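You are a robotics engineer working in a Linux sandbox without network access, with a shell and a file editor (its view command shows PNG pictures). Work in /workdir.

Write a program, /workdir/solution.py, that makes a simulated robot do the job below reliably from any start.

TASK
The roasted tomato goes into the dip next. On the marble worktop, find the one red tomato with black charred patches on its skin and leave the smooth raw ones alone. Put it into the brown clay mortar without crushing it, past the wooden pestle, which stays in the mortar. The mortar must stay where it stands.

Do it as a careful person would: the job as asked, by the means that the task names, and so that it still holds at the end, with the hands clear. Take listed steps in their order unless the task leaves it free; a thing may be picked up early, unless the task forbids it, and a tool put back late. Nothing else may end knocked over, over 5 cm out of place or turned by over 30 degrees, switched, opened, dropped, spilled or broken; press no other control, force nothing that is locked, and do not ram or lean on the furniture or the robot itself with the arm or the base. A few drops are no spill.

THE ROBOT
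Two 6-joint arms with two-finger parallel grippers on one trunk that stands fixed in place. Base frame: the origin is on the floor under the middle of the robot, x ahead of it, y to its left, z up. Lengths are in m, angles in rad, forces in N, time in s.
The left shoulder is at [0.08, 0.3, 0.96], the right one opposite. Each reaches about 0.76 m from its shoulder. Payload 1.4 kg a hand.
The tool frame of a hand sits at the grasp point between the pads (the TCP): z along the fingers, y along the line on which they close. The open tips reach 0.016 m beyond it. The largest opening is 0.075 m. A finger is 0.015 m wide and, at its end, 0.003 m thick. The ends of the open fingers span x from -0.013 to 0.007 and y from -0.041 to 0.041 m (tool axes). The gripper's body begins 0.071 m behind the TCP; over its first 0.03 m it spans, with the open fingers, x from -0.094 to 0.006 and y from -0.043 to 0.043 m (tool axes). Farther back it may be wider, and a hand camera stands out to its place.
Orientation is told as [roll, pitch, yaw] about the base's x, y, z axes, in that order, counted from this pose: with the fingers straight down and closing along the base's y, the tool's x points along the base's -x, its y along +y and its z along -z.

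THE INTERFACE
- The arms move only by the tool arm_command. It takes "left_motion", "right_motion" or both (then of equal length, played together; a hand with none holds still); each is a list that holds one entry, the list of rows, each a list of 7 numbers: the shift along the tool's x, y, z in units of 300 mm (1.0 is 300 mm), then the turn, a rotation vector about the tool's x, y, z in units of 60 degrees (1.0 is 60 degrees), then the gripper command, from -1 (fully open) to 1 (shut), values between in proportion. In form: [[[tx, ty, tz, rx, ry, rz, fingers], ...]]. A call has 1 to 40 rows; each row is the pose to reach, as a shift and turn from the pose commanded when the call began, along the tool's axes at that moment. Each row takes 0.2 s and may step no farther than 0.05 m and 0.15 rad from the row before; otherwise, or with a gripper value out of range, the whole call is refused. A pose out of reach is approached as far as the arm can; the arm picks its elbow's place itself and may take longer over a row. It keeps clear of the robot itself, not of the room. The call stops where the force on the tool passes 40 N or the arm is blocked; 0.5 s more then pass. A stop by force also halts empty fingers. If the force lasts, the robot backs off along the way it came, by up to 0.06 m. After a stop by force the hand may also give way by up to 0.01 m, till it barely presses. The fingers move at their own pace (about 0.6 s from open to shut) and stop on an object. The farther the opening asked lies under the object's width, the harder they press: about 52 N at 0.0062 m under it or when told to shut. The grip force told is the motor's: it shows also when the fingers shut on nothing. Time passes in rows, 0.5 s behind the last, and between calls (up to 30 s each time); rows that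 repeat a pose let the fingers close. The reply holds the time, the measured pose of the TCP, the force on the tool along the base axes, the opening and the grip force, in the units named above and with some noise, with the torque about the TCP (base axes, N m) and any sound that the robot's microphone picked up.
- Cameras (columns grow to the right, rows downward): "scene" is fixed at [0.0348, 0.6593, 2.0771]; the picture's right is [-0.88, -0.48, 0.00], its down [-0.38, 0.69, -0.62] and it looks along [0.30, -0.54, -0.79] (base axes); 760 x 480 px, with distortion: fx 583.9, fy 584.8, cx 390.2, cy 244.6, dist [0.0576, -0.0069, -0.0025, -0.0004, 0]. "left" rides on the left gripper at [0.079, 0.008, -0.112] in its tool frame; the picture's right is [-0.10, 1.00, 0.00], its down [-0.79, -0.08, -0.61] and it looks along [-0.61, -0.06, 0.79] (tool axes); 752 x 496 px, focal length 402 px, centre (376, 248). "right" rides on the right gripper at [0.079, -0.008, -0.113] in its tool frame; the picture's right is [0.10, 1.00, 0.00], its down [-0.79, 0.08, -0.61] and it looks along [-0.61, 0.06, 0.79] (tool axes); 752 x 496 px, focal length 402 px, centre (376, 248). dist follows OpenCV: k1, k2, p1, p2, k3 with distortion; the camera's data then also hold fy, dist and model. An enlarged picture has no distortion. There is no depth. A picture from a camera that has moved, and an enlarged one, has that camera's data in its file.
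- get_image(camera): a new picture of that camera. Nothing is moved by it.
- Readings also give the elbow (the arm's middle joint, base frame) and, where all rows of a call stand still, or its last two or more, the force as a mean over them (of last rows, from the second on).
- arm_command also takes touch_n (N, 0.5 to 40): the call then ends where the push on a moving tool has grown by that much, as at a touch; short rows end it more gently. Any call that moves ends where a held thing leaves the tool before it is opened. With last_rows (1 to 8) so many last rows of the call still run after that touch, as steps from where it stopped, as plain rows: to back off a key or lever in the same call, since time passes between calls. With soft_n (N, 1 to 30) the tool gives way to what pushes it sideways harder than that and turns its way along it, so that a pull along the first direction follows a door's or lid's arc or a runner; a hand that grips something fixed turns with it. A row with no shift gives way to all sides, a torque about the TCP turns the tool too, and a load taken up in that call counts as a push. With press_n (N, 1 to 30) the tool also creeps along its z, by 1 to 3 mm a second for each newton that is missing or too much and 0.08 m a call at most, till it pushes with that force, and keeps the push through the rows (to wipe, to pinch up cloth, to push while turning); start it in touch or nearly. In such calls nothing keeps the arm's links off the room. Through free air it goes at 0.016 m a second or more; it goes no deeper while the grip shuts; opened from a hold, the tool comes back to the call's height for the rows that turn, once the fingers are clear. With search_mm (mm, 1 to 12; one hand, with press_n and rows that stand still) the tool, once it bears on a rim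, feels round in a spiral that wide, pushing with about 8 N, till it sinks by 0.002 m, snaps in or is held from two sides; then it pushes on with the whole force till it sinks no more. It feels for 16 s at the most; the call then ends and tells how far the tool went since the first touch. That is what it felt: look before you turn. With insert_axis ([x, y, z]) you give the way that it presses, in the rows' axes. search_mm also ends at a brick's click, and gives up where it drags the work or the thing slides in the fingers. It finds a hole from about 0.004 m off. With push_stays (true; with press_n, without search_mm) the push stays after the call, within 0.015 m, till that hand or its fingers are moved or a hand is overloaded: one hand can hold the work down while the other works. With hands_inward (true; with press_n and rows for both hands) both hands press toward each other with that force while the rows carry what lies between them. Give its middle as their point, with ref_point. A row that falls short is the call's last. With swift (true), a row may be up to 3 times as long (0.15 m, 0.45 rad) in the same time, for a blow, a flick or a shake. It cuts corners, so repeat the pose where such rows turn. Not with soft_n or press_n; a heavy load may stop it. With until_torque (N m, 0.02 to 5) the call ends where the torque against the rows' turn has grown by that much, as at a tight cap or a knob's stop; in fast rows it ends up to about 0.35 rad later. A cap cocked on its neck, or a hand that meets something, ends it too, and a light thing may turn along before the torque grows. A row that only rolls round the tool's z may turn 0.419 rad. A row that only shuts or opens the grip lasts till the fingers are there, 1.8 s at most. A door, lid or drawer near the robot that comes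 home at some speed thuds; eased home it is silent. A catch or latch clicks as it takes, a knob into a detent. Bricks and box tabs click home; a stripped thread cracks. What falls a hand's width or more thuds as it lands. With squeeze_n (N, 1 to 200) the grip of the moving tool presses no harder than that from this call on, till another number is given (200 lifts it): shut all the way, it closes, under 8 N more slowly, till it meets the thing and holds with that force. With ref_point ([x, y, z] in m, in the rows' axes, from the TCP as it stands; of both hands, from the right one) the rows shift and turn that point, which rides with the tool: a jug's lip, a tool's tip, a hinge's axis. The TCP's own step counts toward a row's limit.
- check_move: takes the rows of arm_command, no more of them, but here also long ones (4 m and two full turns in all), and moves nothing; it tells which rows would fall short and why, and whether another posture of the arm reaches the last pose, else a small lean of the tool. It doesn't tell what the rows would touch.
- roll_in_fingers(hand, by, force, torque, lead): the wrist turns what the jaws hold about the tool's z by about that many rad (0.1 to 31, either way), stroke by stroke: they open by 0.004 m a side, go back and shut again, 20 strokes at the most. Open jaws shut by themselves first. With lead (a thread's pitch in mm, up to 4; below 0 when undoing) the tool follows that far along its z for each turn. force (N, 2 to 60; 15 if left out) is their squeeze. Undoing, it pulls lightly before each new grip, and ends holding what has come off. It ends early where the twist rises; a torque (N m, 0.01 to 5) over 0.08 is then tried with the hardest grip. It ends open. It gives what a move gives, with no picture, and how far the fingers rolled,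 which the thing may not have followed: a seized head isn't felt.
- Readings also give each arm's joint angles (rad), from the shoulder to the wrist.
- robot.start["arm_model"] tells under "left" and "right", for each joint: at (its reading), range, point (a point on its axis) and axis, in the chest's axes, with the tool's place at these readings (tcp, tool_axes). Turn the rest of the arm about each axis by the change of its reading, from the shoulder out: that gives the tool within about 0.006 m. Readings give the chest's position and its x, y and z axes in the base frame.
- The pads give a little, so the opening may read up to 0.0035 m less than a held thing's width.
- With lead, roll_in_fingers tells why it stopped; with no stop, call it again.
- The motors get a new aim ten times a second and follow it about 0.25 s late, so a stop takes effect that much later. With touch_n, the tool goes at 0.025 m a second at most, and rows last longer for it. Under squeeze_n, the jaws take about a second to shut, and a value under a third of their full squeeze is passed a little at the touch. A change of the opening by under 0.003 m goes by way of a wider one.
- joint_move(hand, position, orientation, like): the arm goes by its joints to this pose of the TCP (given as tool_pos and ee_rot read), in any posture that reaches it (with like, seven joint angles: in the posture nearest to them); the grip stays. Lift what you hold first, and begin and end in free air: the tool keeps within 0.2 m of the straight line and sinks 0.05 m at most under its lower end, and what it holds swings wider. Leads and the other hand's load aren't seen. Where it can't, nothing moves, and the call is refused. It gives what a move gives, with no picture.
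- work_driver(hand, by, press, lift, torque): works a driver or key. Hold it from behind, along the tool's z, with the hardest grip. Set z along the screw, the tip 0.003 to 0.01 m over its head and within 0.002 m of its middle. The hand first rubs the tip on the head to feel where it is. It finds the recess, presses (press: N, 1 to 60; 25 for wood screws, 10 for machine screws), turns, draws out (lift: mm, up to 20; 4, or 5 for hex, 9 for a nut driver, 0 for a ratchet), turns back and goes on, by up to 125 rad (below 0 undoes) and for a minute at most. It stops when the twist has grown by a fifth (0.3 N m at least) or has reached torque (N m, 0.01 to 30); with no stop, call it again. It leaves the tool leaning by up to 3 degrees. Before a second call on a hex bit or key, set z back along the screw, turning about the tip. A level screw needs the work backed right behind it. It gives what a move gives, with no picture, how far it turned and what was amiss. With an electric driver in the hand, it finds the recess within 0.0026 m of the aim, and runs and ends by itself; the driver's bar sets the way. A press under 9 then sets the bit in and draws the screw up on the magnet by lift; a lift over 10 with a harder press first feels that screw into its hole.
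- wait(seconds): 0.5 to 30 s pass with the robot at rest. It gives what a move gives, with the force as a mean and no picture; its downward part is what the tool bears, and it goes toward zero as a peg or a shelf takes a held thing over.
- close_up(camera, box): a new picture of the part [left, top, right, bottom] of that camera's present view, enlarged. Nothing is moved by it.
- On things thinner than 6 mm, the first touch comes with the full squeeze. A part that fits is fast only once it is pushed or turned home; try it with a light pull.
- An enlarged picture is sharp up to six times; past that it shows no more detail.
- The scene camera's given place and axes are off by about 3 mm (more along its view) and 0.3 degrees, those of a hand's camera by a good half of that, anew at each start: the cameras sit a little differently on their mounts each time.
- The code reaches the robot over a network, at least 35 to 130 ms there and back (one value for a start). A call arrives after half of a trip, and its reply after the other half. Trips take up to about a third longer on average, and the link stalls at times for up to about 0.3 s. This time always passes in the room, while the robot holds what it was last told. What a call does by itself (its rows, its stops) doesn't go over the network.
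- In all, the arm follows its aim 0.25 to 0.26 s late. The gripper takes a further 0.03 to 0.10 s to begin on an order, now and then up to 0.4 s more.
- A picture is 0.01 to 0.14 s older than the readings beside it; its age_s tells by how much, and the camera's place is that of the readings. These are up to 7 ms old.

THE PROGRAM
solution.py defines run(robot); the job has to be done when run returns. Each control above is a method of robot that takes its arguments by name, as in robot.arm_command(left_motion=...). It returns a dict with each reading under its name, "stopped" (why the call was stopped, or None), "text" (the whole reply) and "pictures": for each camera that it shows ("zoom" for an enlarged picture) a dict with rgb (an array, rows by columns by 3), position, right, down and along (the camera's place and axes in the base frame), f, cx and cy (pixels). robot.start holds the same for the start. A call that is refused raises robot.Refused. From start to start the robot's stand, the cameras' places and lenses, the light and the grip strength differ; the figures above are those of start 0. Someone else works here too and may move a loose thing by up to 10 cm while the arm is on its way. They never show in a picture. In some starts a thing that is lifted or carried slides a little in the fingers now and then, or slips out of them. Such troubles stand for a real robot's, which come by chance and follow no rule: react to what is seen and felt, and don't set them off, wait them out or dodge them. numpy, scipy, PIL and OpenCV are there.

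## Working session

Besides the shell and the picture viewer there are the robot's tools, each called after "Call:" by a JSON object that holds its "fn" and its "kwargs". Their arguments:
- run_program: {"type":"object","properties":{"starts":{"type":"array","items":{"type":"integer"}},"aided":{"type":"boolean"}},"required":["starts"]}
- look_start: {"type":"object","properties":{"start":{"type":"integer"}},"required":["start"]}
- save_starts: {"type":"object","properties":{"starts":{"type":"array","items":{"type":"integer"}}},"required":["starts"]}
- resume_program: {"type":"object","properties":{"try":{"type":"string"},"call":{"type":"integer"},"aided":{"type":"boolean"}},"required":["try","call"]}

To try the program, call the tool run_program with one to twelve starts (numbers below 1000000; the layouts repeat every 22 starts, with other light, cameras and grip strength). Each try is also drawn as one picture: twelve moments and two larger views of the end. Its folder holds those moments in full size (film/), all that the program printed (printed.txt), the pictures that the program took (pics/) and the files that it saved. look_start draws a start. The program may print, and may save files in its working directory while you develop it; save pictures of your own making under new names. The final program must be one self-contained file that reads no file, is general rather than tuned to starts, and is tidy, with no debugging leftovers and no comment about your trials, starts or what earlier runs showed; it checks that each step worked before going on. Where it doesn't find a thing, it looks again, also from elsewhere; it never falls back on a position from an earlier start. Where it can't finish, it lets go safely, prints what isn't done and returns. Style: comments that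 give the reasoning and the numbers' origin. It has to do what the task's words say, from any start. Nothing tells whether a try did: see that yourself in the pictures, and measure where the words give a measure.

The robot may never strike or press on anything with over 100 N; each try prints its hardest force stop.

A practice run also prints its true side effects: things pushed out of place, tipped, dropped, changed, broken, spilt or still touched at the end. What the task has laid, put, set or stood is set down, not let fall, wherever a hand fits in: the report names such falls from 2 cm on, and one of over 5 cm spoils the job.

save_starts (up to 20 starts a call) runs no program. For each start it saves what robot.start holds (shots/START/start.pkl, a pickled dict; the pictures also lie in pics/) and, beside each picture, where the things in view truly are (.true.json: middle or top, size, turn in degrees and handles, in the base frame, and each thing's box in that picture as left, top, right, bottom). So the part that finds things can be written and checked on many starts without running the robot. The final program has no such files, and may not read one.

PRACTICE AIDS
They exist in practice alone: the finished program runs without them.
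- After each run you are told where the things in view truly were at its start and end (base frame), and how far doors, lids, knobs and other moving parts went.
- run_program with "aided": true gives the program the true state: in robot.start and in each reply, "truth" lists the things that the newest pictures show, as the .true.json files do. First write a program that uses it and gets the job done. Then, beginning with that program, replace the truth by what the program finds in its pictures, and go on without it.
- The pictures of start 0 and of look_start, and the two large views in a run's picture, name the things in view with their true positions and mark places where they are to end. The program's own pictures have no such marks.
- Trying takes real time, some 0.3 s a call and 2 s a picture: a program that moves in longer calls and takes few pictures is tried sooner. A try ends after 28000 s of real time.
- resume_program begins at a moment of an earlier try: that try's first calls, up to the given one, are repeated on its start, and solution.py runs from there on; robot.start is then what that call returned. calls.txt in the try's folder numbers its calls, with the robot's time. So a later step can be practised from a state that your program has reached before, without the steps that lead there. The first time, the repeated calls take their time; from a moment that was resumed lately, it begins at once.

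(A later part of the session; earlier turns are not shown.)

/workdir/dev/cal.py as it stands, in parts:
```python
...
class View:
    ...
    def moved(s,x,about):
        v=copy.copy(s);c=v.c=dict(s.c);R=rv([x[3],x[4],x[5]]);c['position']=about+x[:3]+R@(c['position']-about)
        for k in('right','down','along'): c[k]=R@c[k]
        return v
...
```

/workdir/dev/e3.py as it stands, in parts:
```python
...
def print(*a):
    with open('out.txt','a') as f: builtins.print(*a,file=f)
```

View /workdir/view/a.png

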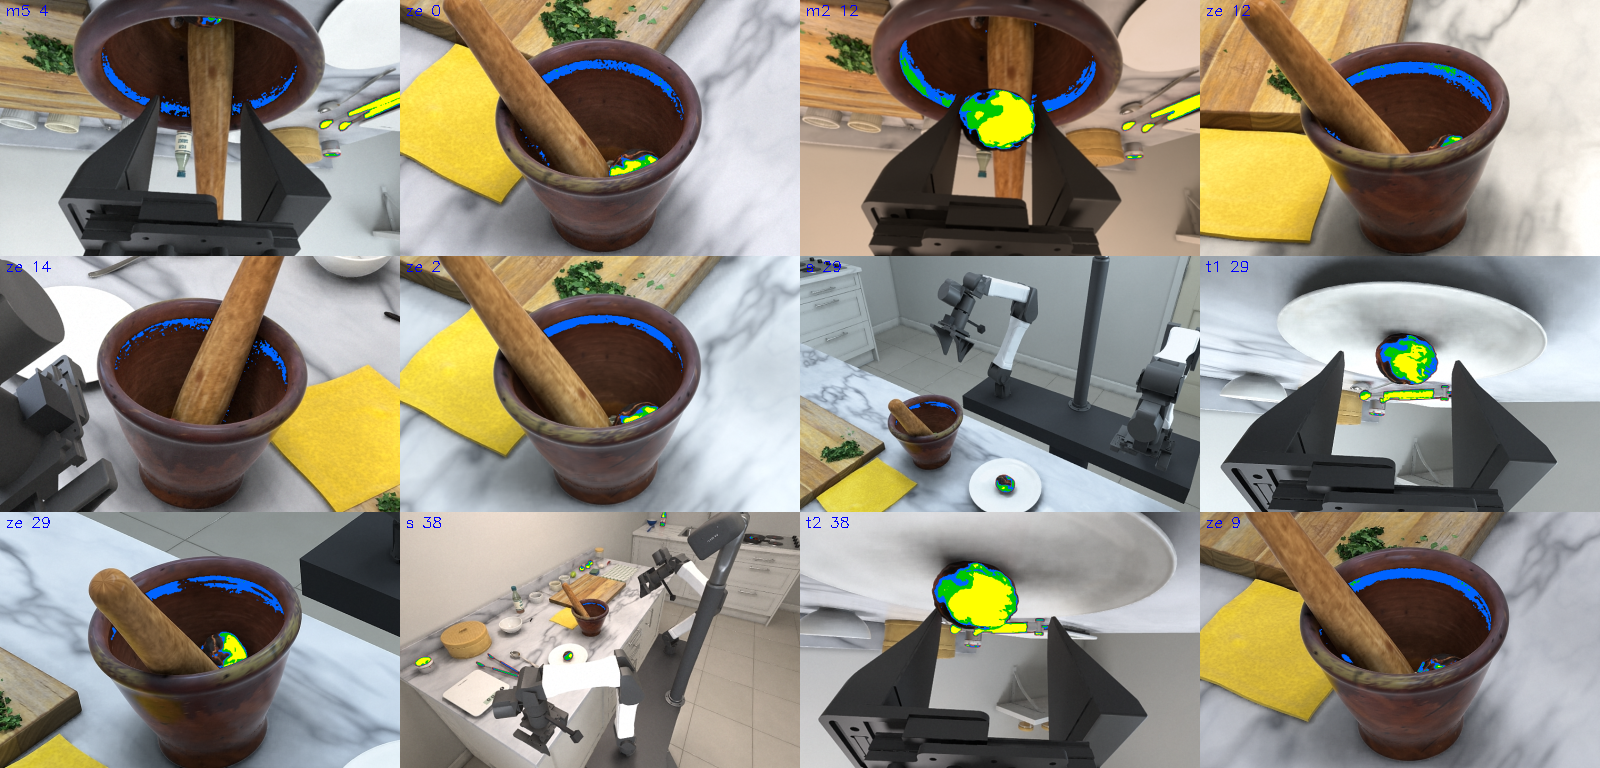

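```bash
cd /workdir/dev; cat > p1.py <<'E'
"""Put the roasted tomato into the clay mortar, past the pestle, without crushing it.

The scene camera finds the mortar, the lean of its pestle and the charred tomato. The arm's
readings can be a centimetre and several degrees off, which is all the room that the hand has in
the mortar. So the hand's own camera guides the last stretch, to the tomato and into the mortar,
and every posture is planned against models of the hand, the mortar and the pestle.

Lengths are in m, angles in rad, forces in N; places are in the base frame unless said otherwise.
"""
import copy

import cv2
import numpy as np
from scipy.ndimage import map_coordinates
from scipy.optimize import least_squares
from scipy.spatial.transform import Rotation

UP = np.array([0.0, 0.0, 1.0])
FINGERS_DOWN = np.diag([-1.0, 1.0, -1.0])  # the tool's axes at zero roll, pitch and yaw
WORKTOP = 0.90  # a kitchen worktop's standard height

# The things' shapes, measured from their outlines. Heights count from the worktop.
TOMATO_HALF_AXES = np.array([0.029, 0.024, 0.0195])  # it lies with the short axis upright
TOMATO_RADIUS = 0.024  # their mean
TOMATO_HEIGHT = 0.022  # of its middle: 0.019 on the bare worktop, 0.025 on a plate
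RIM_RADIUS, RIM_HEIGHT, RIM_BEAD = 0.0963, 0.153, 0.0085  # a ring of round section
WALL_RADIUS, WALL_FLARE = 0.050, 0.347  # the outside is a cone: radius at height 0, and slope
WALL_THICKNESS = 0.011
PESTLE_REST = (0.0653, 0.16)  # radius and height of the pestle's axis where it leans on the rim
PESTLE_FOOT = (0.012, 0.06)  # the same near its head, which lies in the middle of the bowl
PESTLE_STATIONS = [-0.125, -0.08, -0.045, 0.0, 0.068, 0.136]  # along the axis, from the rest
PESTLE_RADII = [0.025, 0.027, 0.0255, 0.023, 0.0186, 0.016]
BED_HEIGHT = 0.075  # the tomato's middle when it lies on the dip, between wall and pestle

# A finger is a triangular plate, measured in side views: for each tool z, the x of its sloping
# edge and its thickness. Its straight edge runs at x = 0.006.
FINGER = [(0.016, -0.008, 0.003), (0.0, -0.021, 0.005), (-0.016, -0.036, 0.008),
          (-0.033, -0.052, 0.015), (-0.045, -0.069, 0.021), (-0.054, -0.095, 0.024),
          (-0.070, -0.095, 0.024)]
OPEN = 0.075
# Where the tomato's middle belongs in the tool frame: a centimetre inside the plates' edges,
# which leaves the fingertips 3 mm above what it lies on.
GRIP_POINT = np.array([-0.005, 0.0, 0.003])
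SQUEEZE = 5.0  # ten times the tomato's weight, and well under the 12 N that it still bears

# Each outline is sought in the picture that shows it best; each grows from the thing outward.
DARK_CLAY, PALE_RIM, WOOD, SKIN = range(4)
UNSEEN = -1


class Setback(Exception):
    """A step has not worked out; the job can be taken up again from a fresh look."""


class Stopped(Setback):
    """The arm has not come to the end of a move."""


def unit(vectors):
    return vectors / np.maximum(np.linalg.norm(vectors, axis=-1, keepdims=True), 1e-12)


def length(vectors):
    return np.linalg.norm(vectors, axis=-1)


def turn_by(rotation_vector):
    return Rotation.from_rotvec(rotation_vector).as_matrix()


def heading(angle):
    """Level unit vectors at these angles from the x axis."""
    return np.stack([np.cos(angle), np.sin(angle), np.zeros_like(angle)], axis=-1)


def circle(count):
    return heading(np.linspace(0, 2 * np.pi, count, endpoint=False))


# ------------------------------------------------------------------------------------- pictures

class View:
    """A picture with its camera. `cover` lists convex point sets that block the sight."""

    def __init__(self, picture, cover=(), margin=0.0):
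        self.eye = np.array(picture["position"], float)
        self.axes = np.array([picture[axis] for axis in ("right", "down", "along")], float).T
        self.focal = np.array([picture["f"], picture.get("fy", picture["f"])])
        self.middle = np.array([picture["cx"], picture["cy"]])
        self.distortion = np.array(picture.get("dist", np.zeros(5)), float)

        # Marble, plate and wall are near white: the palest quarter gives exposure and colour cast.
        rgb = cv2.GaussianBlur(np.asarray(picture["rgb"], np.float32), (0, 0), 1.0)
        paleness = rgb.min(axis=2)
        rgb /= np.median(rgb[paleness >= np.percentile(paleness, 75)], axis=0) + 1
        self.red, self.green, self.blue = red, green, blue = np.moveaxis(rgb, 2, 0)
        self.size = np.array(red.shape[::-1])
        # The small summands keep the grain of dark parts out of the ratios.
        self.redness = (red + 0.03) / (green + 0.03)
        self.cues = {DARK_CLAY: np.log(green + 0.15), PALE_RIM: -np.log(blue + 0.1),
                     WOOD: 4 * (blue - green),
                     SKIN: np.log(green + blue + 0.05) - 0.5 * np.log(red + 0.05)}

        self.free = np.ones(red.shape, np.uint8)
        for part in cover:
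            if self.depth(part).min() > 0.01:
                hull = cv2.convexHull(self.project(part).clip(-5000, 5000).astype(np.int32))
                cv2.fillConvexPoly(self.free, hull, 0)
                border = min(int(margin * self.scale(part.mean(axis=0))), 100)
                cv2.polylines(self.free, [hull], True, 0, 2 * border + 1)

    def depth(self, points):
        return (points - self.eye) @ self.axes[:, 2]

    def scale(self, points):
        """Pixels a metre at these points."""
        return self.focal[0] / np.maximum(self.depth(points), 0.01)

    def project(self, points):
        local = (points - self.eye) @ self.axes
        # Far outside the picture the lens model folds back, hence the limit on the slopes.
        x, y = np.moveaxis(local[..., :2] / np.maximum(local[..., 2:], 1e-3), -1, 0)
        k1, k2, p1, p2, k3 = self.distortion
        r2 = np.minimum(x * x + y * y, 2.0)
        gain = 1 + r2 * (k1 + r2 * (k2 + r2 * k3)) + 2 * (p1 * y + p2 * x).clip(-0.1, 0.1)
        return np.stack([x * gain + p2 * r2, y * gain + p1 * r2], -1) * self.focal + self.middle

    def ray(self, pixel):
        slopes = ((pixel - self.middle) / self.focal).reshape(1, 1, 2)
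        slopes = cv2.undistortPoints(slopes, np.eye(3), self.distortion).ravel()
        return unit(self.axes @ np.append(slopes, 1.0))

    @staticmethod
    def sample(image, pixels):
        """The image's values at these pixels; 0 outside it."""
        return map_coordinates(np.asarray(image, np.float32),
                               [pixels[..., 1], pixels[..., 0]], order=1)

    def shows(self, points):
        return (self.sample(self.free, self.project(points)) > 0.5) & (self.depth(points) > 0.02)

    def moved(self, shift, turn, pivot):
        """The same picture, with its camera turned about `pivot` and shifted."""
        view = copy.copy(self)
        view.eye, view.axes = pivot + shift + turn @ (self.eye - pivot), turn @ self.axes
        return view

    def edges(self, pixels, outward, cues, reach):
        """Along each outward line, the offset of the cue's steepest rise within `reach` pixels,
        and whether it is an edge at all (a rise of 0.15 is well above the grain)."""
        window = max(2, reach // 5)
        steps = np.arange(-reach - window, reach + window) + 0.5
        lines = pixels[:, None] + steps[:, None] * outward[:, None]
        profiles = np.zeros(lines.shape[:2])
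        for cue, image in self.cues.items():
            profiles[cues == cue] = self.sample(image, lines[cues == cue])
        profiles[self.sample(self.free, lines) < 0.5] = np.nan
        means = np.lib.stride_tricks.sliding_window_view(profiles, window, axis=1).mean(axis=2)
        rises = np.nan_to_num(means[:, window:] - means[:, :-window])
        return rises.argmax(axis=1) - reach, rises.max(axis=1) > 0.15


def fit_outline(model, spread, reach):
    """Lay a shape's outline on a picture's edges.

    `model` maps parameters, zero at the first guess and uncertain by `spread`, to a view and a
    shape. Edges are sought within `reach` pixels at first and then ever nearer; stray ones lose
    their weight. Returns the parameters, and for each visible outline point its cue and whether
    it lies on an edge.
    """
    def pixels_at(parameters):
        view, shape = model(parameters)
        return view.project(shape.outline(view.eye)[0])

    def match(parameters, within):
        view, shape = model(parameters)
        points, normals = shape.outline(view.eye)
        cues = np.where(view.shows(points), shape.cues(view.eye), UNSEEN)
        pixels = view.project(points)
        outward = unit(view.project(points + 0.001 * normals) - pixels)
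        offsets, found = view.edges(pixels, outward, cues, within)
        return pixels + offsets[:, None] * outward, outward, offsets, found, cues

    spread = np.asarray(spread, float)
    guess = np.zeros(len(spread))
    for within in np.geomspace(max(reach, 8), 5, 7).astype(int):
        edges, outward, _, found, _ = match(guess, within)
        for _ in range(3):
            trials = guess + np.vstack([0 * spread, np.diag(0.01 * spread)])
            misses = np.array([((pixels_at(t) - edges) * outward).sum(1)[found] for t in trials])
            miss, slopes = misses[0], (misses[1:] - misses[0]) / 0.01
            weights = 1 / (1 + (4 * miss / within) ** 2) / max(3, within / 2) ** 2
            guess = guess - spread * np.linalg.solve(
                slopes * weights @ slopes.T + np.eye(len(spread)),
                slopes @ (weights * miss) + guess / spread)
    _, _, offsets, found, cues = match(guess, 12)
    seen = cues != UNSEEN
    return guess, cues[seen], (found & (np.abs(offsets) <= 3))[seen]


def well_matched(hits, least):
    """Chance puts about a quarter of an outline on edges, the right shape nearly all of it."""
    return hits.sum() >= least and hits.mean() >= 0.6


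# --------------------------------------------------------------------------------------- things

class Tomato:
    """An ellipsoid; `attitude` holds its axes as columns."""

    def __init__(self, centre, attitude=np.eye(3)):
        self.centre, self.attitude = centre, attitude

    def outline(self, eye):
        """Points and outward normals of the outline; found where the ellipsoid is a unit ball."""
        toward = (eye - self.centre) @ self.attitude / TOMATO_HALF_AXES
        near = 1 / max(length(toward), 1.1)
        across = unit(np.cross(toward, UP))
        ring = circle(48)[:, :2] @ np.array([across, np.cross(unit(toward), across)])
        ball = near * unit(toward) + np.sqrt(1 - near ** 2) * ring
        return (self.centre + ball * TOMATO_HALF_AXES @ self.attitude.T,
                unit(ball / TOMATO_HALF_AXES @ self.attitude.T))

    def cues(self, eye):
        return SKIN

    def fitted(self, view, spread, yaw_spread=0.2):
        """The tomato as this view shows it (its apparent size gives the range), or None."""
        def model(change):
            return view, Tomato(self.centre + change[:3], self.attitude @ turn_by(change[3:]))

        change, _, hits = fit_outline(model, [spread] * 3 + [0.05, 0.05, yaw_spread],
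                                      0.6 * TOMATO_RADIUS * view.scale(self.centre))
        return model(change)[1] if well_matched(hits, 14) else None

    def skin(self, view):
        """The shares of its skin that are red and that are charred black, short of its edge."""
        edge = self.centre + 0.9 * (self.outline(view.eye)[0] - self.centre)
        inside = np.zeros_like(view.free)
        cv2.fillConvexPoly(inside, cv2.convexHull(view.project(edge).astype(np.int32)), 1)
        inside = (inside & view.free) > 0
        # A raw tomato's stalk is dark too, but green.
        black = (view.red < 0.25) & (view.redness > 0.95) & (view.redness < 1.7)
        area = max(inside.sum(), 1)
        return (view.redness[inside] > 2).sum() / area, black[inside].sum() / area


class Mortar:
    """The mortar standing at `base`, with its pestle leaning toward the angle `lean` and the
    pestle's head lying `astray` from the middle of the bowl."""

    RIM_POINTS, WALL_POINTS, PESTLE_POINTS = 72, 10, 24

    def __init__(self, base, lean=0.0, astray=np.zeros(3)):
        self.base, self.lean, self.astray = base, lean, astray
        self.mouth = base + RIM_HEIGHT * UP
        self.rest = base + PESTLE_REST[0] * heading(lean) + PESTLE_REST[1] * UP
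        foot = base + PESTLE_FOOT[0] * heading(lean) + PESTLE_FOOT[1] * UP + astray
        self.shaft = unit(self.rest - foot)

    def changed(self, change):
        return Mortar(self.base + [*change[:2], 0], self.lean + change[2],
                      self.astray + [*change[3:5], 0])

    def clay_distance(self, points):
        radius, height = length((points - self.base)[..., :2]), points[..., 2] - self.base[2]
        middle = radius - (WALL_RADIUS - WALL_THICKNESS / 2)
        nearest = ((height + WALL_FLARE * middle) / (1 + WALL_FLARE ** 2)).clip(0, 0.145)
        wall = np.hypot(middle - WALL_FLARE * nearest, height - nearest) - WALL_THICKNESS / 2
        return np.minimum(wall, np.hypot(radius - RIM_RADIUS, height - RIM_HEIGHT) - RIM_BEAD)

    def pestle_distance(self, points):
        along = ((points - self.rest) @ self.shaft).clip(PESTLE_STATIONS[0], PESTLE_STATIONS[-1])
        return (length(points - self.rest - along[..., None] * self.shaft)
                - np.interp(along, PESTLE_STATIONS, PESTLE_RADII))

    def distances(self, points):
        """From each point to the clay and to the pestle, side by side on the last axis."""
        return np.concatenate([self.clay_distance(points), self.pestle_distance(points)], -1)

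    def outline(self, eye):
        """Where sight lines graze the rim (outside, inside), the wall and the pestle."""
        def grazing(centres, tangents, radii):
            toward = eye - centres
            toward = toward - tangents * (toward * tangents).sum(1, keepdims=True)
            near = np.minimum(radii / length(toward), 1)[:, None]
            aside = np.sqrt(1 - near ** 2) * np.cross(tangents, unit(toward))
            sides = [near * unit(toward) + aside, near * unit(toward) - aside]
            return [(centres + np.reshape(radii, (-1, 1)) * normal, normal) for normal in sides]

        spokes = circle(self.RIM_POINTS)
        pieces = grazing(self.mouth + RIM_RADIUS * spokes, np.cross(UP, spokes), RIM_BEAD)
        x, y, z = eye - self.base
        half = np.arccos(np.clip((WALL_RADIUS + WALL_FLARE * z) / np.hypot(x, y), -1, 1))
        heights = np.linspace(0.05, 0.125, self.WALL_POINTS)[:, None]  # its straight stretch
        for spoke in heading(np.arctan2(y, x) + np.array([half, -half])):
            pieces.append((self.base + (WALL_RADIUS + WALL_FLARE * heights) * spoke + heights * UP,
                           np.tile(unit(spoke - WALL_FLARE * UP), (self.WALL_POINTS, 1))))
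        along = np.linspace(-0.11, PESTLE_STATIONS[-1], self.PESTLE_POINTS)
        pieces += grazing(self.rest + along[:, None] * self.shaft, self.shaft[None],
                          np.interp(along, PESTLE_STATIONS, PESTLE_RADII))
        return tuple(np.vstack(part) for part in zip(*pieces))

    def cues(self, eye):
        """Which cue shows each outline point, by what a sight line just outside it meets."""
        points, normals = self.outline(eye)
        cues = np.repeat([DARK_CLAY, PALE_RIM, DARK_CLAY, WOOD],
                         [self.RIM_POINTS] * 2 + [2 * self.WALL_POINTS, 2 * self.PESTLE_POINTS])
        beside = points + 0.003 * normals
        steps = np.arange(-0.25, 0.25, 0.004)
        lines = beside[:, None] + steps[:, None] * unit(beside - eye)[:, None]
        clay = self.clay_distance(lines) < 0
        before, behind = clay[:, steps < 0.02].any(1), clay[:, steps >= 0.02].any(1)
        wood = (self.pestle_distance(lines) < 0.006).any(1)
        clear = np.select([cues == DARK_CLAY, cues == PALE_RIM],
                          [~behind & ~wood, behind & ~wood & (normals[:, 2] > 0.5)], True)
        return np.where(clear & ~before, cues, UNSEEN)

    def with_lean_from(self, view):
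        """The lean that best explains the picture as a long wooden strip with none beside it."""
        wood = ((view.redness > 1.2) & (view.redness < 1.9) & (view.green > 0.17)
                & (view.green > 1.35 * view.blue))

        def strip(mortar):
            points, normals = mortar.outline(view.eye)
            seen = (mortar.cues(view.eye) == WOOD) & view.shows(points)
            inside, beside = (view.sample(wood, view.project(points + step * normals)[seen])
                              for step in (-0.014, 0.014))
            spacing = length(view.project(mortar.rest + 0.01 * mortar.shaft)
                             - view.project(mortar.rest))
            return (inside - 0.7 * beside - 0.3).sum() * spacing

        return max((Mortar(self.base, lean) for lean in np.radians(np.arange(0, 360, 10))),
                   key=strip)


def likely_mortar(view):
    """Where on the worktop a mortar would be wholly covered by dark brown; None if nowhere."""
    clay = (view.redness > 1.12) & (view.redness < 2.4) & (view.green < 0.42)
    bases = np.array([(x, y, WORKTOP) for x in np.arange(0.3, 1.0, 0.01)
                      for y in np.arange(-0.8, 0.8, 0.01)])
    shell = np.vstack([(WALL_RADIUS + WALL_FLARE * height) * circle(count) + height * UP
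                       for height, count in ((0.02, 8), (0.08, 12), (0.145, 20))])
    pixels = view.project(bases[:, None] + shell)
    brown = view.sample(cv2.blur(clay * view.free.astype(np.float32), (5, 5)), pixels)
    # What is hidden speaks neither for a place nor against it.
    scores = (2 * brown - view.sample(view.free, pixels)).mean(axis=1)
    return Mortar(bases[scores.argmax()]) if scores.max() > 0.15 else None


def fit_mortar(view, rough):
    """Mortar and pestle from a view and a place that is good to some 3 cm, or None."""
    mortar = rough
    for reach in (0.03, 0.015):  # the lean is only told well once the mortar's place is known
        guess = mortar.with_lean_from(view)
        change, cues, hits = fit_outline(lambda change: (view, guess.changed(change)),
                                         [reach, reach, 0.15, 0.006, 0.006],
                                         reach * view.scale(guess.mouth))
        mortar = guess.changed(change)
    found = well_matched(hits[cues == DARK_CLAY], 15) and hits[cues == WOOD].sum() >= 8
    return mortar if found else None


def red_patches(view, radius):
    """Middle and radius, in pixels, of each compact red patch. `radius` is about what a tomato
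    would have: far thinner things, such as the tongs, are left out."""
    size = 2 * int(0.2 * radius) + 1
    red = ((view.redness > 2) & (view.free > 0)).astype(np.uint8)
    red = cv2.morphologyEx(red, cv2.MORPH_OPEN,
                           cv2.getStructuringElement(cv2.MORPH_ELLIPSE, (size, size)))
    patches = []
    for contour in cv2.findContours(red, cv2.RETR_EXTERNAL, cv2.CHAIN_APPROX_SIMPLE)[0]:
        middle, sides, _ = cv2.minAreaRect(contour)
        if min(sides) + 1 > 0.4 * (max(sides) + 1):
            patches.append((np.array(middle), (max(sides) + 1) / 2))
    return patches


def likely_tomatoes(view, mortar):
    """Red things of a tomato's size on the worktop outside the mortar, the nearest to it first."""
    tomatoes = []
    for pixel, radius in red_patches(view, 0.5 * TOMATO_RADIUS * view.scale(mortar.base)):
        ray = view.ray(pixel)
        if ray[2] > -0.2:
            continue
        centre = view.eye + ray * (WORKTOP + TOMATO_HEIGHT - view.eye[2]) / ray[2]
        sight = centre - np.arange(0, 0.4, 0.004)[:, None] * ray
        # Black patches and cover may leave less than half of it red.
        if (0.4 < radius / view.scale(centre) / TOMATO_RADIUS < 1.6
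                and mortar.clay_distance(sight).min() > 0):
            tomatoes.append(Tomato(centre))
    return sorted(tomatoes, key=lambda tomato: length(tomato.centre - mortar.base))


def track_tomato(view, expected, within):
    """The tomato that lies at most `within` from where it is expected, or None."""
    distance = length(expected.centre - view.eye)
    guesses = []
    for pixel, radius in red_patches(view, TOMATO_RADIUS * view.scale(expected.centre)):
        ray = view.ray(pixel)
        by_size = TOMATO_RADIUS * view.scale(view.eye + ray) / radius
        if 0.5 < by_size / distance < 2.2:
            guesses += [view.eye + distance * ray, view.eye + 0.9 * by_size * ray]
    guesses.sort(key=lambda centre: length(centre - expected.centre))
    for centre in guesses + [expected.centre]:
        if length(centre - expected.centre) < within + 0.02:
            tomato = Tomato(centre, expected.attitude).fitted(view, 0.02)
            if (tomato and length(tomato.centre - expected.centre) < within
                    and tomato.skin(view)[0] > 0.2):
                return tomato
    return None


E
cat > t1.py <<'E'
from p1 import *
import pickle,json,glob,time
np.set_printoptions(suppress=True,precision=1,linewidth=200)
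for s in range(40):
    d=pickle.load(open(f'../shots/{s}/start.pkl','rb'));T={o['name']:np.array(o['centre']) for o in json.load(open(f'../shots/{s}/pics/000_scene.true.json'))['things']}
    t0=time.time();v=View(d['pictures']['scene']);m0=likely_mortar(v);m=fit_mortar(v,m0) if m0 else None
    ts=likely_tomatoes(v,m or m0)
    print(s,((m0.base-T['clay mortar'])[:2]*1e3).round(),m and (((m.base-T['clay mortar'])[:2]*1e3).round().tolist(),round(np.degrees(m.lean)),(m.astray[:2]*1e3).round().tolist()),len(ts),ts and ((ts[0].centre-T['roasted tomato'])[:2]*1e3).round(),'%.1fs'%(time.time()-t0))
E
python3 t1.py
```

```text
0 [ 0. 10.] None 3 [-9.  9.] 1.0s
1 [0. 0.] ([-3.0, -2.0], 25, [-5.0, 5.0]) 3 [-12.  -0.] 1.0s
2 [10. 10.] None 2 [-5.  5.] 0.9s
3 [0. 0.] ([-5.0, 3.0], 25, [-4.0, 6.0]) 4 [-12.   5.] 1.0s
4 [  0. -10.] ([-3.0, -7.0], 24, [-2.0, 6.0]) 1 [-10.  -6.] 0.8s
5 [  0. -10.] ([-11.0, -9.0], 24, [-3.0, 6.0]) 4 [-18. -12.] 0.9s
6 [0. 0.] ([-3.0, -1.0], 24, [-2.0, 7.0]) 2 [-11.  -1.] 0.9s
7 [0. 0.] ([-9.0, 1.0], 24, [-2.0, 7.0]) 1 [-16.   1.] 0.9s
8 [10. 10.] ([6.0, 6.0], 24, [-3.0, 6.0]) 2 [-3.  8.] 0.9s
9 [0. 0.] ([-2.0, -1.0], 24, [2.0, 2.0]) 2 [-8.  1.] 0.9s
10 [ 0. 10.] ([-5.0, 3.0], 24, [-5.0, 5.0]) 4 [-9.  5.] 0.8sTraceback (most recent call last):
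  File "/workdir/dev/t1.py", line 7, in <module>
    ts=likely_tomatoes(v,m or m0)
  File "/workdir/dev/p1.py", line 382, in likely_tomatoes
    for pixel, radius in red_patches(view, 0.5 * TOMATO_RADIUS * view.scale(mortar.base)):
                                                                            ^^^^^^^^^^^
AttributeError: 'NoneType' object has no attribute 'base'
```

```bash
cd /workdir; ls; ls dev runs; cat dev/p1.py
```

```text
dev
pics
runs
shots
solution.py
start0
view
dev:
base.py
cal.py
e1.py
e2.py
e3.py
model.py
opt1.py
p1.py
sheet.py
show.py
summ.py
t1.py

runs:
003_start24
004_start24
005_start4
005_start6
005_start8
006_start0
006_start12
006_start14
006_start2
006_start25
006_start29
006_start38
006_start9
007_start0
007_start25
007_start28
007_start9
"""Put the roasted tomato into the clay mortar, past the pestle, without crushing it.

The scene camera finds the mortar, the lean of its pestle and the charred tomato. The arm's
readings can be a centimetre and several degrees off, which is all the room that the hand has in
the mortar. So the hand's own camera guides the last stretch, to the tomato and into the mortar,
and every posture is planned against models of the hand, the mortar and the pestle.

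Lengths are in m, angles in rad, forces in N; places are in the base frame unless said otherwise.
"""
import copy

import cv2
import numpy as np
from scipy.ndimage import map_coordinates
from scipy.optimize import least_squares
from scipy.spatial.transform import Rotation

UP = np.array([0.0, 0.0, 1.0])
FINGERS_DOWN = np.diag([-1.0, 1.0, -1.0])  # the tool's axes at zero roll, pitch and yaw
WORKTOP = 0.90  # a kitchen worktop's standard height

# The things' shapes, measured from their outlines. Heights count from the worktop.
TOMATO_HALF_AXES = np.array([0.029, 0.024, 0.0195])  # it lies with the short axis upright
TOMATO_RADIUS = 0.024  # their mean
TOMATO_HEIGHT = 0.022  # of its middle: 0.019 on the bare worktop, 0.025 on a plate
RIM_RADIUS, RIM_HEIGHT, RIM_BEAD = 0.0963, 0.153, 0.0085  # a ring of round section
WALL_RADIUS, WALL_FLARE = 0.050, 0.347  # the outside is a cone: radius at height 0, and slope
WALL_THICKNESS = 0.011
PESTLE_REST = (0.0653, 0.16)  # radius and height of the pestle's axis where it leans on the rim
PESTLE_FOOT = (0.012, 0.06)  # the same near its head, which lies in the middle of the bowl
PESTLE_STATIONS = [-0.125, -0.08, -0.045, 0.0, 0.068, 0.136]  # along the axis, from the rest
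PESTLE_RADII = [0.025, 0.027, 0.0255, 0.023, 0.0186, 0.016]
BED_HEIGHT = 0.075  # the tomato's middle when it lies on the dip, between wall and pestle

# A finger is a triangular plate, measured in side views: for each tool z, the x of its sloping
# edge and its thickness. Its straight edge runs at x = 0.006.
FINGER = [(0.016, -0.008, 0.003), (0.0, -0.021, 0.005), (-0.016, -0.036, 0.008),
          (-0.033, -0.052, 0.015), (-0.045, -0.069, 0.021), (-0.054, -0.095, 0.024),
          (-0.070, -0.095, 0.024)]
OPEN = 0.075
# Where the tomato's middle belongs in the tool frame: a centimetre inside the plates' edges,
# which leaves the fingertips 3 mm above what it lies on.
GRIP_POINT = np.array([-0.005, 0.0, 0.003])
SQUEEZE = 5.0  # ten times the tomato's weight, and well under the 12 N that it still bears

# Each outline is sought in the picture that shows it best; each grows from the thing outward.
DARK_CLAY, PALE_RIM, WOOD, SKIN = range(4)
UNSEEN = -1


class Setback(Exception):
    """A step has not worked out; the job can be taken up again from a fresh look."""


class Stopped(Setback):
    """The arm has not come to the end of a move."""


def unit(vectors):
    return vectors / np.maximum(np.linalg.norm(vectors, axis=-1, keepdims=True), 1e-12)


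def length(vectors):
    return np.linalg.norm(vectors, axis=-1)


def turn_by(rotation_vector):
    return Rotation.from_rotvec(rotation_vector).as_matrix()


def heading(angle):
    """Level unit vectors at these angles from the x axis."""
    return np.stack([np.cos(angle), np.sin(angle), np.zeros_like(angle)], axis=-1)


def circle(count):
    return heading(np.linspace(0, 2 * np.pi, count, endpoint=False))


# ------------------------------------------------------------------------------------- pictures

class View:
    """A picture with its camera. `cover` lists convex point sets that block the sight."""

    def __init__(self, picture, cover=(), margin=0.0):
        self.eye = np.array(picture["position"], float)
        self.axes = np.array([picture[axis] for axis in ("right", "down", "along")], float).T
        self.focal = np.array([picture["f"], picture.get("fy", picture["f"])])
        self.middle = np.array([picture["cx"], picture["cy"]])
        self.distortion = np.array(picture.get("dist", np.zeros(5)), float)

        # Marble, plate and wall are near white: the palest quarter gives exposure and colour cast.
        rgb = cv2.GaussianBlur(np.asarray(picture["rgb"], np.float32), (0, 0), 1.0)
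        paleness = rgb.min(axis=2)
        rgb /= np.median(rgb[paleness >= np.percentile(paleness, 75)], axis=0) + 1
        self.red, self.green, self.blue = red, green, blue = np.moveaxis(rgb, 2, 0)
        self.size = np.array(red.shape[::-1])
        # The small summands keep the grain of dark parts out of the ratios.
        self.redness = (red + 0.03) / (green + 0.03)
        self.cues = {DARK_CLAY: np.log(green + 0.15), PALE_RIM: -np.log(blue + 0.1),
                     WOOD: 4 * (blue - green),
                     SKIN: np.log(green + blue + 0.05) - 0.5 * np.log(red + 0.05)}

        self.free = np.ones(red.shape, np.uint8)
        for part in cover:
            if self.depth(part).min() > 0.01:
                hull = cv2.convexHull(self.project(part).clip(-5000, 5000).astype(np.int32))
                cv2.fillConvexPoly(self.free, hull, 0)
                border = min(int(margin * self.scale(part.mean(axis=0))), 100)
                cv2.polylines(self.free, [hull], True, 0, 2 * border + 1)

    def depth(self, points):
        return (points - self.eye) @ self.axes[:, 2]

    def scale(self, points):
        """Pixels a metre at these points."""
        return self.focal[0] / np.maximum(self.depth(points), 0.01)

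    def project(self, points):
        local = (points - self.eye) @ self.axes
        # Far outside the picture the lens model folds back, hence the limit on the slopes.
        x, y = np.moveaxis(local[..., :2] / np.maximum(local[..., 2:], 1e-3), -1, 0)
        k1, k2, p1, p2, k3 = self.distortion
        r2 = np.minimum(x * x + y * y, 2.0)
        gain = 1 + r2 * (k1 + r2 * (k2 + r2 * k3)) + 2 * (p1 * y + p2 * x).clip(-0.1, 0.1)
        return np.stack([x * gain + p2 * r2, y * gain + p1 * r2], -1) * self.focal + self.middle

    def ray(self, pixel):
        slopes = ((pixel - self.middle) / self.focal).reshape(1, 1, 2)
        slopes = cv2.undistortPoints(slopes, np.eye(3), self.distortion).ravel()
        return unit(self.axes @ np.append(slopes, 1.0))

    @staticmethod
    def sample(image, pixels):
        """The image's values at these pixels; 0 outside it."""
        return map_coordinates(np.asarray(image, np.float32),
                               [pixels[..., 1], pixels[..., 0]], order=1)

    def shows(self, points):
        return (self.sample(self.free, self.project(points)) > 0.5) & (self.depth(points) > 0.02)

    def moved(self, shift, turn, pivot):
        """The same picture, with its camera turned about `pivot` and shifted."""
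        view = copy.copy(self)
        view.eye, view.axes = pivot + shift + turn @ (self.eye - pivot), turn @ self.axes
        return view

    def edges(self, pixels, outward, cues, reach):
        """Along each outward line, the offset of the cue's steepest rise within `reach` pixels,
        and whether it is an edge at all (a rise of 0.15 is well above the grain)."""
        window = max(2, reach // 5)
        steps = np.arange(-reach - window, reach + window) + 0.5
        lines = pixels[:, None] + steps[:, None] * outward[:, None]
        profiles = np.zeros(lines.shape[:2])
        for cue, image in self.cues.items():
            profiles[cues == cue] = self.sample(image, lines[cues == cue])
        profiles[self.sample(self.free, lines) < 0.5] = np.nan
        means = np.lib.stride_tricks.sliding_window_view(profiles, window, axis=1).mean(axis=2)
        rises = np.nan_to_num(means[:, window:] - means[:, :-window])
        return rises.argmax(axis=1) - reach, rises.max(axis=1) > 0.15


def fit_outline(model, spread, reach):
    """Lay a shape's outline on a picture's edges.

    `model` maps parameters, zero at the first guess and uncertain by `spread`, to a view and a
    shape. Edges are sought within `reach` pixels at first and then ever nearer; stray ones lose
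    their weight. Returns the parameters, and for each visible outline point its cue and whether
    it lies on an edge.
    """
    def pixels_at(parameters):
        view, shape = model(parameters)
        return view.project(shape.outline(view.eye)[0])

    def match(parameters, within):
        view, shape = model(parameters)
        points, normals = shape.outline(view.eye)
        cues = np.where(view.shows(points), shape.cues(view.eye), UNSEEN)
        pixels = view.project(points)
        outward = unit(view.project(points + 0.001 * normals) - pixels)
        offsets, found = view.edges(pixels, outward, cues, within)
        return pixels + offsets[:, None] * outward, outward, offsets, found, cues

    spread = np.asarray(spread, float)
    guess = np.zeros(len(spread))
    for within in np.geomspace(max(reach, 8), 5, 7).astype(int):
        edges, outward, _, found, _ = match(guess, within)
        for _ in range(3):
            trials = guess + np.vstack([0 * spread, np.diag(0.01 * spread)])
            misses = np.array([((pixels_at(t) - edges) * outward).sum(1)[found] for t in trials])
            miss, slopes = misses[0], (misses[1:] - misses[0]) / 0.01
            weights = 1 / (1 + (4 * miss / within) ** 2) / max(3, within / 2) ** 2
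            guess = guess - spread * np.linalg.solve(
                slopes * weights @ slopes.T + np.eye(len(spread)),
                slopes @ (weights * miss) + guess / spread)
    _, _, offsets, found, cues = match(guess, 12)
    seen = cues != UNSEEN
    return guess, cues[seen], (found & (np.abs(offsets) <= 3))[seen]


def well_matched(hits, least):
    """Chance puts about a quarter of an outline on edges, the right shape nearly all of it."""
    return hits.sum() >= least and hits.mean() >= 0.6


# --------------------------------------------------------------------------------------- things

class Tomato:
    """An ellipsoid; `attitude` holds its axes as columns."""

    def __init__(self, centre, attitude=np.eye(3)):
        self.centre, self.attitude = centre, attitude

    def outline(self, eye):
        """Points and outward normals of the outline; found where the ellipsoid is a unit ball."""
        toward = (eye - self.centre) @ self.attitude / TOMATO_HALF_AXES
        near = 1 / max(length(toward), 1.1)
        across = unit(np.cross(toward, UP))
        ring = circle(48)[:, :2] @ np.array([across, np.cross(unit(toward), across)])
        ball = near * unit(toward) + np.sqrt(1 - near ** 2) * ring
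        return (self.centre + ball * TOMATO_HALF_AXES @ self.attitude.T,
                unit(ball / TOMATO_HALF_AXES @ self.attitude.T))

    def cues(self, eye):
        return SKIN

    def fitted(self, view, spread, yaw_spread=0.2):
        """The tomato as this view shows it (its apparent size gives the range), or None."""
        def model(change):
            return view, Tomato(self.centre + change[:3], self.attitude @ turn_by(change[3:]))

        change, _, hits = fit_outline(model, [spread] * 3 + [0.05, 0.05, yaw_spread],
                                      0.6 * TOMATO_RADIUS * view.scale(self.centre))
        return model(change)[1] if well_matched(hits, 14) else None

    def skin(self, view):
        """The shares of its skin that are red and that are charred black, short of its edge."""
        edge = self.centre + 0.9 * (self.outline(view.eye)[0] - self.centre)
        inside = np.zeros_like(view.free)
        cv2.fillConvexPoly(inside, cv2.convexHull(view.project(edge).astype(np.int32)), 1)
        inside = (inside & view.free) > 0
        # A raw tomato's stalk is dark too, but green.
        black = (view.red < 0.25) & (view.redness > 0.95) & (view.redness < 1.7)
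        area = max(inside.sum(), 1)
        return (view.redness[inside] > 2).sum() / area, black[inside].sum() / area


class Mortar:
    """The mortar standing at `base`, with its pestle leaning toward the angle `lean` and the
    pestle's head lying `astray` from the middle of the bowl."""

    RIM_POINTS, WALL_POINTS, PESTLE_POINTS = 72, 10, 24

    def __init__(self, base, lean=0.0, astray=np.zeros(3)):
        self.base, self.lean, self.astray = base, lean, astray
        self.mouth = base + RIM_HEIGHT * UP
        self.rest = base + PESTLE_REST[0] * heading(lean) + PESTLE_REST[1] * UP
        foot = base + PESTLE_FOOT[0] * heading(lean) + PESTLE_FOOT[1] * UP + astray
        self.shaft = unit(self.rest - foot)

    def changed(self, change):
        return Mortar(self.base + [*change[:2], 0], self.lean + change[2],
                      self.astray + [*change[3:5], 0])

    def clay_distance(self, points):
        radius, height = length((points - self.base)[..., :2]), points[..., 2] - self.base[2]
        middle = radius - (WALL_RADIUS - WALL_THICKNESS / 2)
        nearest = ((height + WALL_FLARE * middle) / (1 + WALL_FLARE ** 2)).clip(0, 0.145)
        wall = np.hypot(middle - WALL_FLARE * nearest, height - nearest) - WALL_THICKNESS / 2
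        return np.minimum(wall, np.hypot(radius - RIM_RADIUS, height - RIM_HEIGHT) - RIM_BEAD)

    def pestle_distance(self, points):
        along = ((points - self.rest) @ self.shaft).clip(PESTLE_STATIONS[0], PESTLE_STATIONS[-1])
        return (length(points - self.rest - along[..., None] * self.shaft)
                - np.interp(along, PESTLE_STATIONS, PESTLE_RADII))

    def distances(self, points):
        """From each point to the clay and to the pestle, side by side on the last axis."""
        return np.concatenate([self.clay_distance(points), self.pestle_distance(points)], -1)

    def outline(self, eye):
        """Where sight lines graze the rim (outside, inside), the wall and the pestle."""
        def grazing(centres, tangents, radii):
            toward = eye - centres
            toward = toward - tangents * (toward * tangents).sum(1, keepdims=True)
            near = np.minimum(radii / length(toward), 1)[:, None]
            aside = np.sqrt(1 - near ** 2) * np.cross(tangents, unit(toward))
            sides = [near * unit(toward) + aside, near * unit(toward) - aside]
            return [(centres + np.reshape(radii, (-1, 1)) * normal, normal) for normal in sides]

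        spokes = circle(self.RIM_POINTS)
        pieces = grazing(self.mouth + RIM_RADIUS * spokes, np.cross(UP, spokes), RIM_BEAD)
        x, y, z = eye - self.base
        half = np.arccos(np.clip((WALL_RADIUS + WALL_FLARE * z) / np.hypot(x, y), -1, 1))
        heights = np.linspace(0.05, 0.125, self.WALL_POINTS)[:, None]  # its straight stretch
        for spoke in heading(np.arctan2(y, x) + np.array([half, -half])):
            pieces.append((self.base + (WALL_RADIUS + WALL_FLARE * heights) * spoke + heights * UP,
                           np.tile(unit(spoke - WALL_FLARE * UP), (self.WALL_POINTS, 1))))
        along = np.linspace(-0.11, PESTLE_STATIONS[-1], self.PESTLE_POINTS)
        pieces += grazing(self.rest + along[:, None] * self.shaft, self.shaft[None],
                          np.interp(along, PESTLE_STATIONS, PESTLE_RADII))
        return tuple(np.vstack(part) for part in zip(*pieces))

    def cues(self, eye):
        """Which cue shows each outline point, by what a sight line just outside it meets."""
        points, normals = self.outline(eye)
        cues = np.repeat([DARK_CLAY, PALE_RIM, DARK_CLAY, WOOD],
                         [self.RIM_POINTS] * 2 + [2 * self.WALL_POINTS, 2 * self.PESTLE_POINTS])
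        beside = points + 0.003 * normals
        steps = np.arange(-0.25, 0.25, 0.004)
        lines = beside[:, None] + steps[:, None] * unit(beside - eye)[:, None]
        clay = self.clay_distance(lines) < 0
        before, behind = clay[:, steps < 0.02].any(1), clay[:, steps >= 0.02].any(1)
        wood = (self.pestle_distance(lines) < 0.006).any(1)
        clear = np.select([cues == DARK_CLAY, cues == PALE_RIM],
                          [~behind & ~wood, behind & ~wood & (normals[:, 2] > 0.5)], True)
        return np.where(clear & ~before, cues, UNSEEN)

    def with_lean_from(self, view):
        """The lean that best explains the picture as a long wooden strip with none beside it."""
        wood = ((view.redness > 1.2) & (view.redness < 1.9) & (view.green > 0.17)
                & (view.green > 1.35 * view.blue))

        def strip(mortar):
            points, normals = mortar.outline(view.eye)
            seen = (mortar.cues(view.eye) == WOOD) & view.shows(points)
            inside, beside = (view.sample(wood, view.project(points + step * normals)[seen])
                              for step in (-0.014, 0.014))
            spacing = length(view.project(mortar.rest + 0.01 * mortar.shaft)
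                             - view.project(mortar.rest))
            return (inside - 0.7 * beside - 0.3).sum() * spacing

        return max((Mortar(self.base, lean) for lean in np.radians(np.arange(0, 360, 10))),
                   key=strip)


def likely_mortar(view):
    """Where on the worktop a mortar would be wholly covered by dark brown; None if nowhere."""
    clay = (view.redness > 1.12) & (view.redness < 2.4) & (view.green < 0.42)
    bases = np.array([(x, y, WORKTOP) for x in np.arange(0.3, 1.0, 0.01)
                      for y in np.arange(-0.8, 0.8, 0.01)])
    shell = np.vstack([(WALL_RADIUS + WALL_FLARE * height) * circle(count) + height * UP
                       for height, count in ((0.02, 8), (0.08, 12), (0.145, 20))])
    pixels = view.project(bases[:, None] + shell)
    brown = view.sample(cv2.blur(clay * view.free.astype(np.float32), (5, 5)), pixels)
    # What is hidden speaks neither for a place nor against it.
    scores = (2 * brown - view.sample(view.free, pixels)).mean(axis=1)
    return Mortar(bases[scores.argmax()]) if scores.max() > 0.15 else None


def fit_mortar(view, rough):
    """Mortar and pestle from a view and a place that is good to some 3 cm, or None."""
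    mortar = rough
    for reach in (0.03, 0.015):  # the lean is only told well once the mortar's place is known
        guess = mortar.with_lean_from(view)
        change, cues, hits = fit_outline(lambda change: (view, guess.changed(change)),
                                         [reach, reach, 0.15, 0.006, 0.006],
                                         reach * view.scale(guess.mouth))
        mortar = guess.changed(change)
    found = well_matched(hits[cues == DARK_CLAY], 15) and hits[cues == WOOD].sum() >= 8
    return mortar if found else None


def red_patches(view, radius):
    """Middle and radius, in pixels, of each compact red patch. `radius` is about what a tomato
    would have: far thinner things, such as the tongs, are left out."""
    size = 2 * int(0.2 * radius) + 1
    red = ((view.redness > 2) & (view.free > 0)).astype(np.uint8)
    red = cv2.morphologyEx(red, cv2.MORPH_OPEN,
                           cv2.getStructuringElement(cv2.MORPH_ELLIPSE, (size, size)))
    patches = []
    for contour in cv2.findContours(red, cv2.RETR_EXTERNAL, cv2.CHAIN_APPROX_SIMPLE)[0]:
        middle, sides, _ = cv2.minAreaRect(contour)
        if min(sides) + 1 > 0.4 * (max(sides) + 1):
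            patches.append((np.array(middle), (max(sides) + 1) / 2))
    return patches


def likely_tomatoes(view, mortar):
    """Red things of a tomato's size on the worktop outside the mortar, the nearest to it first."""
    tomatoes = []
    for pixel, radius in red_patches(view, 0.5 * TOMATO_RADIUS * view.scale(mortar.base)):
        ray = view.ray(pixel)
        if ray[2] > -0.2:
            continue
        centre = view.eye + ray * (WORKTOP + TOMATO_HEIGHT - view.eye[2]) / ray[2]
        sight = centre - np.arange(0, 0.4, 0.004)[:, None] * ray
        # Black patches and cover may leave less than half of it red.
        if (0.4 < radius / view.scale(centre) / TOMATO_RADIUS < 1.6
                and mortar.clay_distance(sight).min() > 0):
            tomatoes.append(Tomato(centre))
    return sorted(tomatoes, key=lambda tomato: length(tomato.centre - mortar.base))


def track_tomato(view, expected, within):
    """The tomato that lies at most `within` from where it is expected, or None."""
    distance = length(expected.centre - view.eye)
    guesses = []
    for pixel, radius in red_patches(view, TOMATO_RADIUS * view.scale(expected.centre)):
        ray = view.ray(pixel)
        by_size = TOMATO_RADIUS * view.scale(view.eye + ray) / radius
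        if 0.5 < by_size / distance < 2.2:
            guesses += [view.eye + distance * ray, view.eye + 0.9 * by_size * ray]
    guesses.sort(key=lambda centre: length(centre - expected.centre))
    for centre in guesses + [expected.centre]:
        if length(centre - expected.centre) < within + 0.02:
            tomato = Tomato(centre, expected.attitude).fitted(view, 0.02)
            if (tomato and length(tomato.centre - expected.centre) < within
                    and tomato.skin(view)[0] > 0.2):
                return tomato
    return None
```

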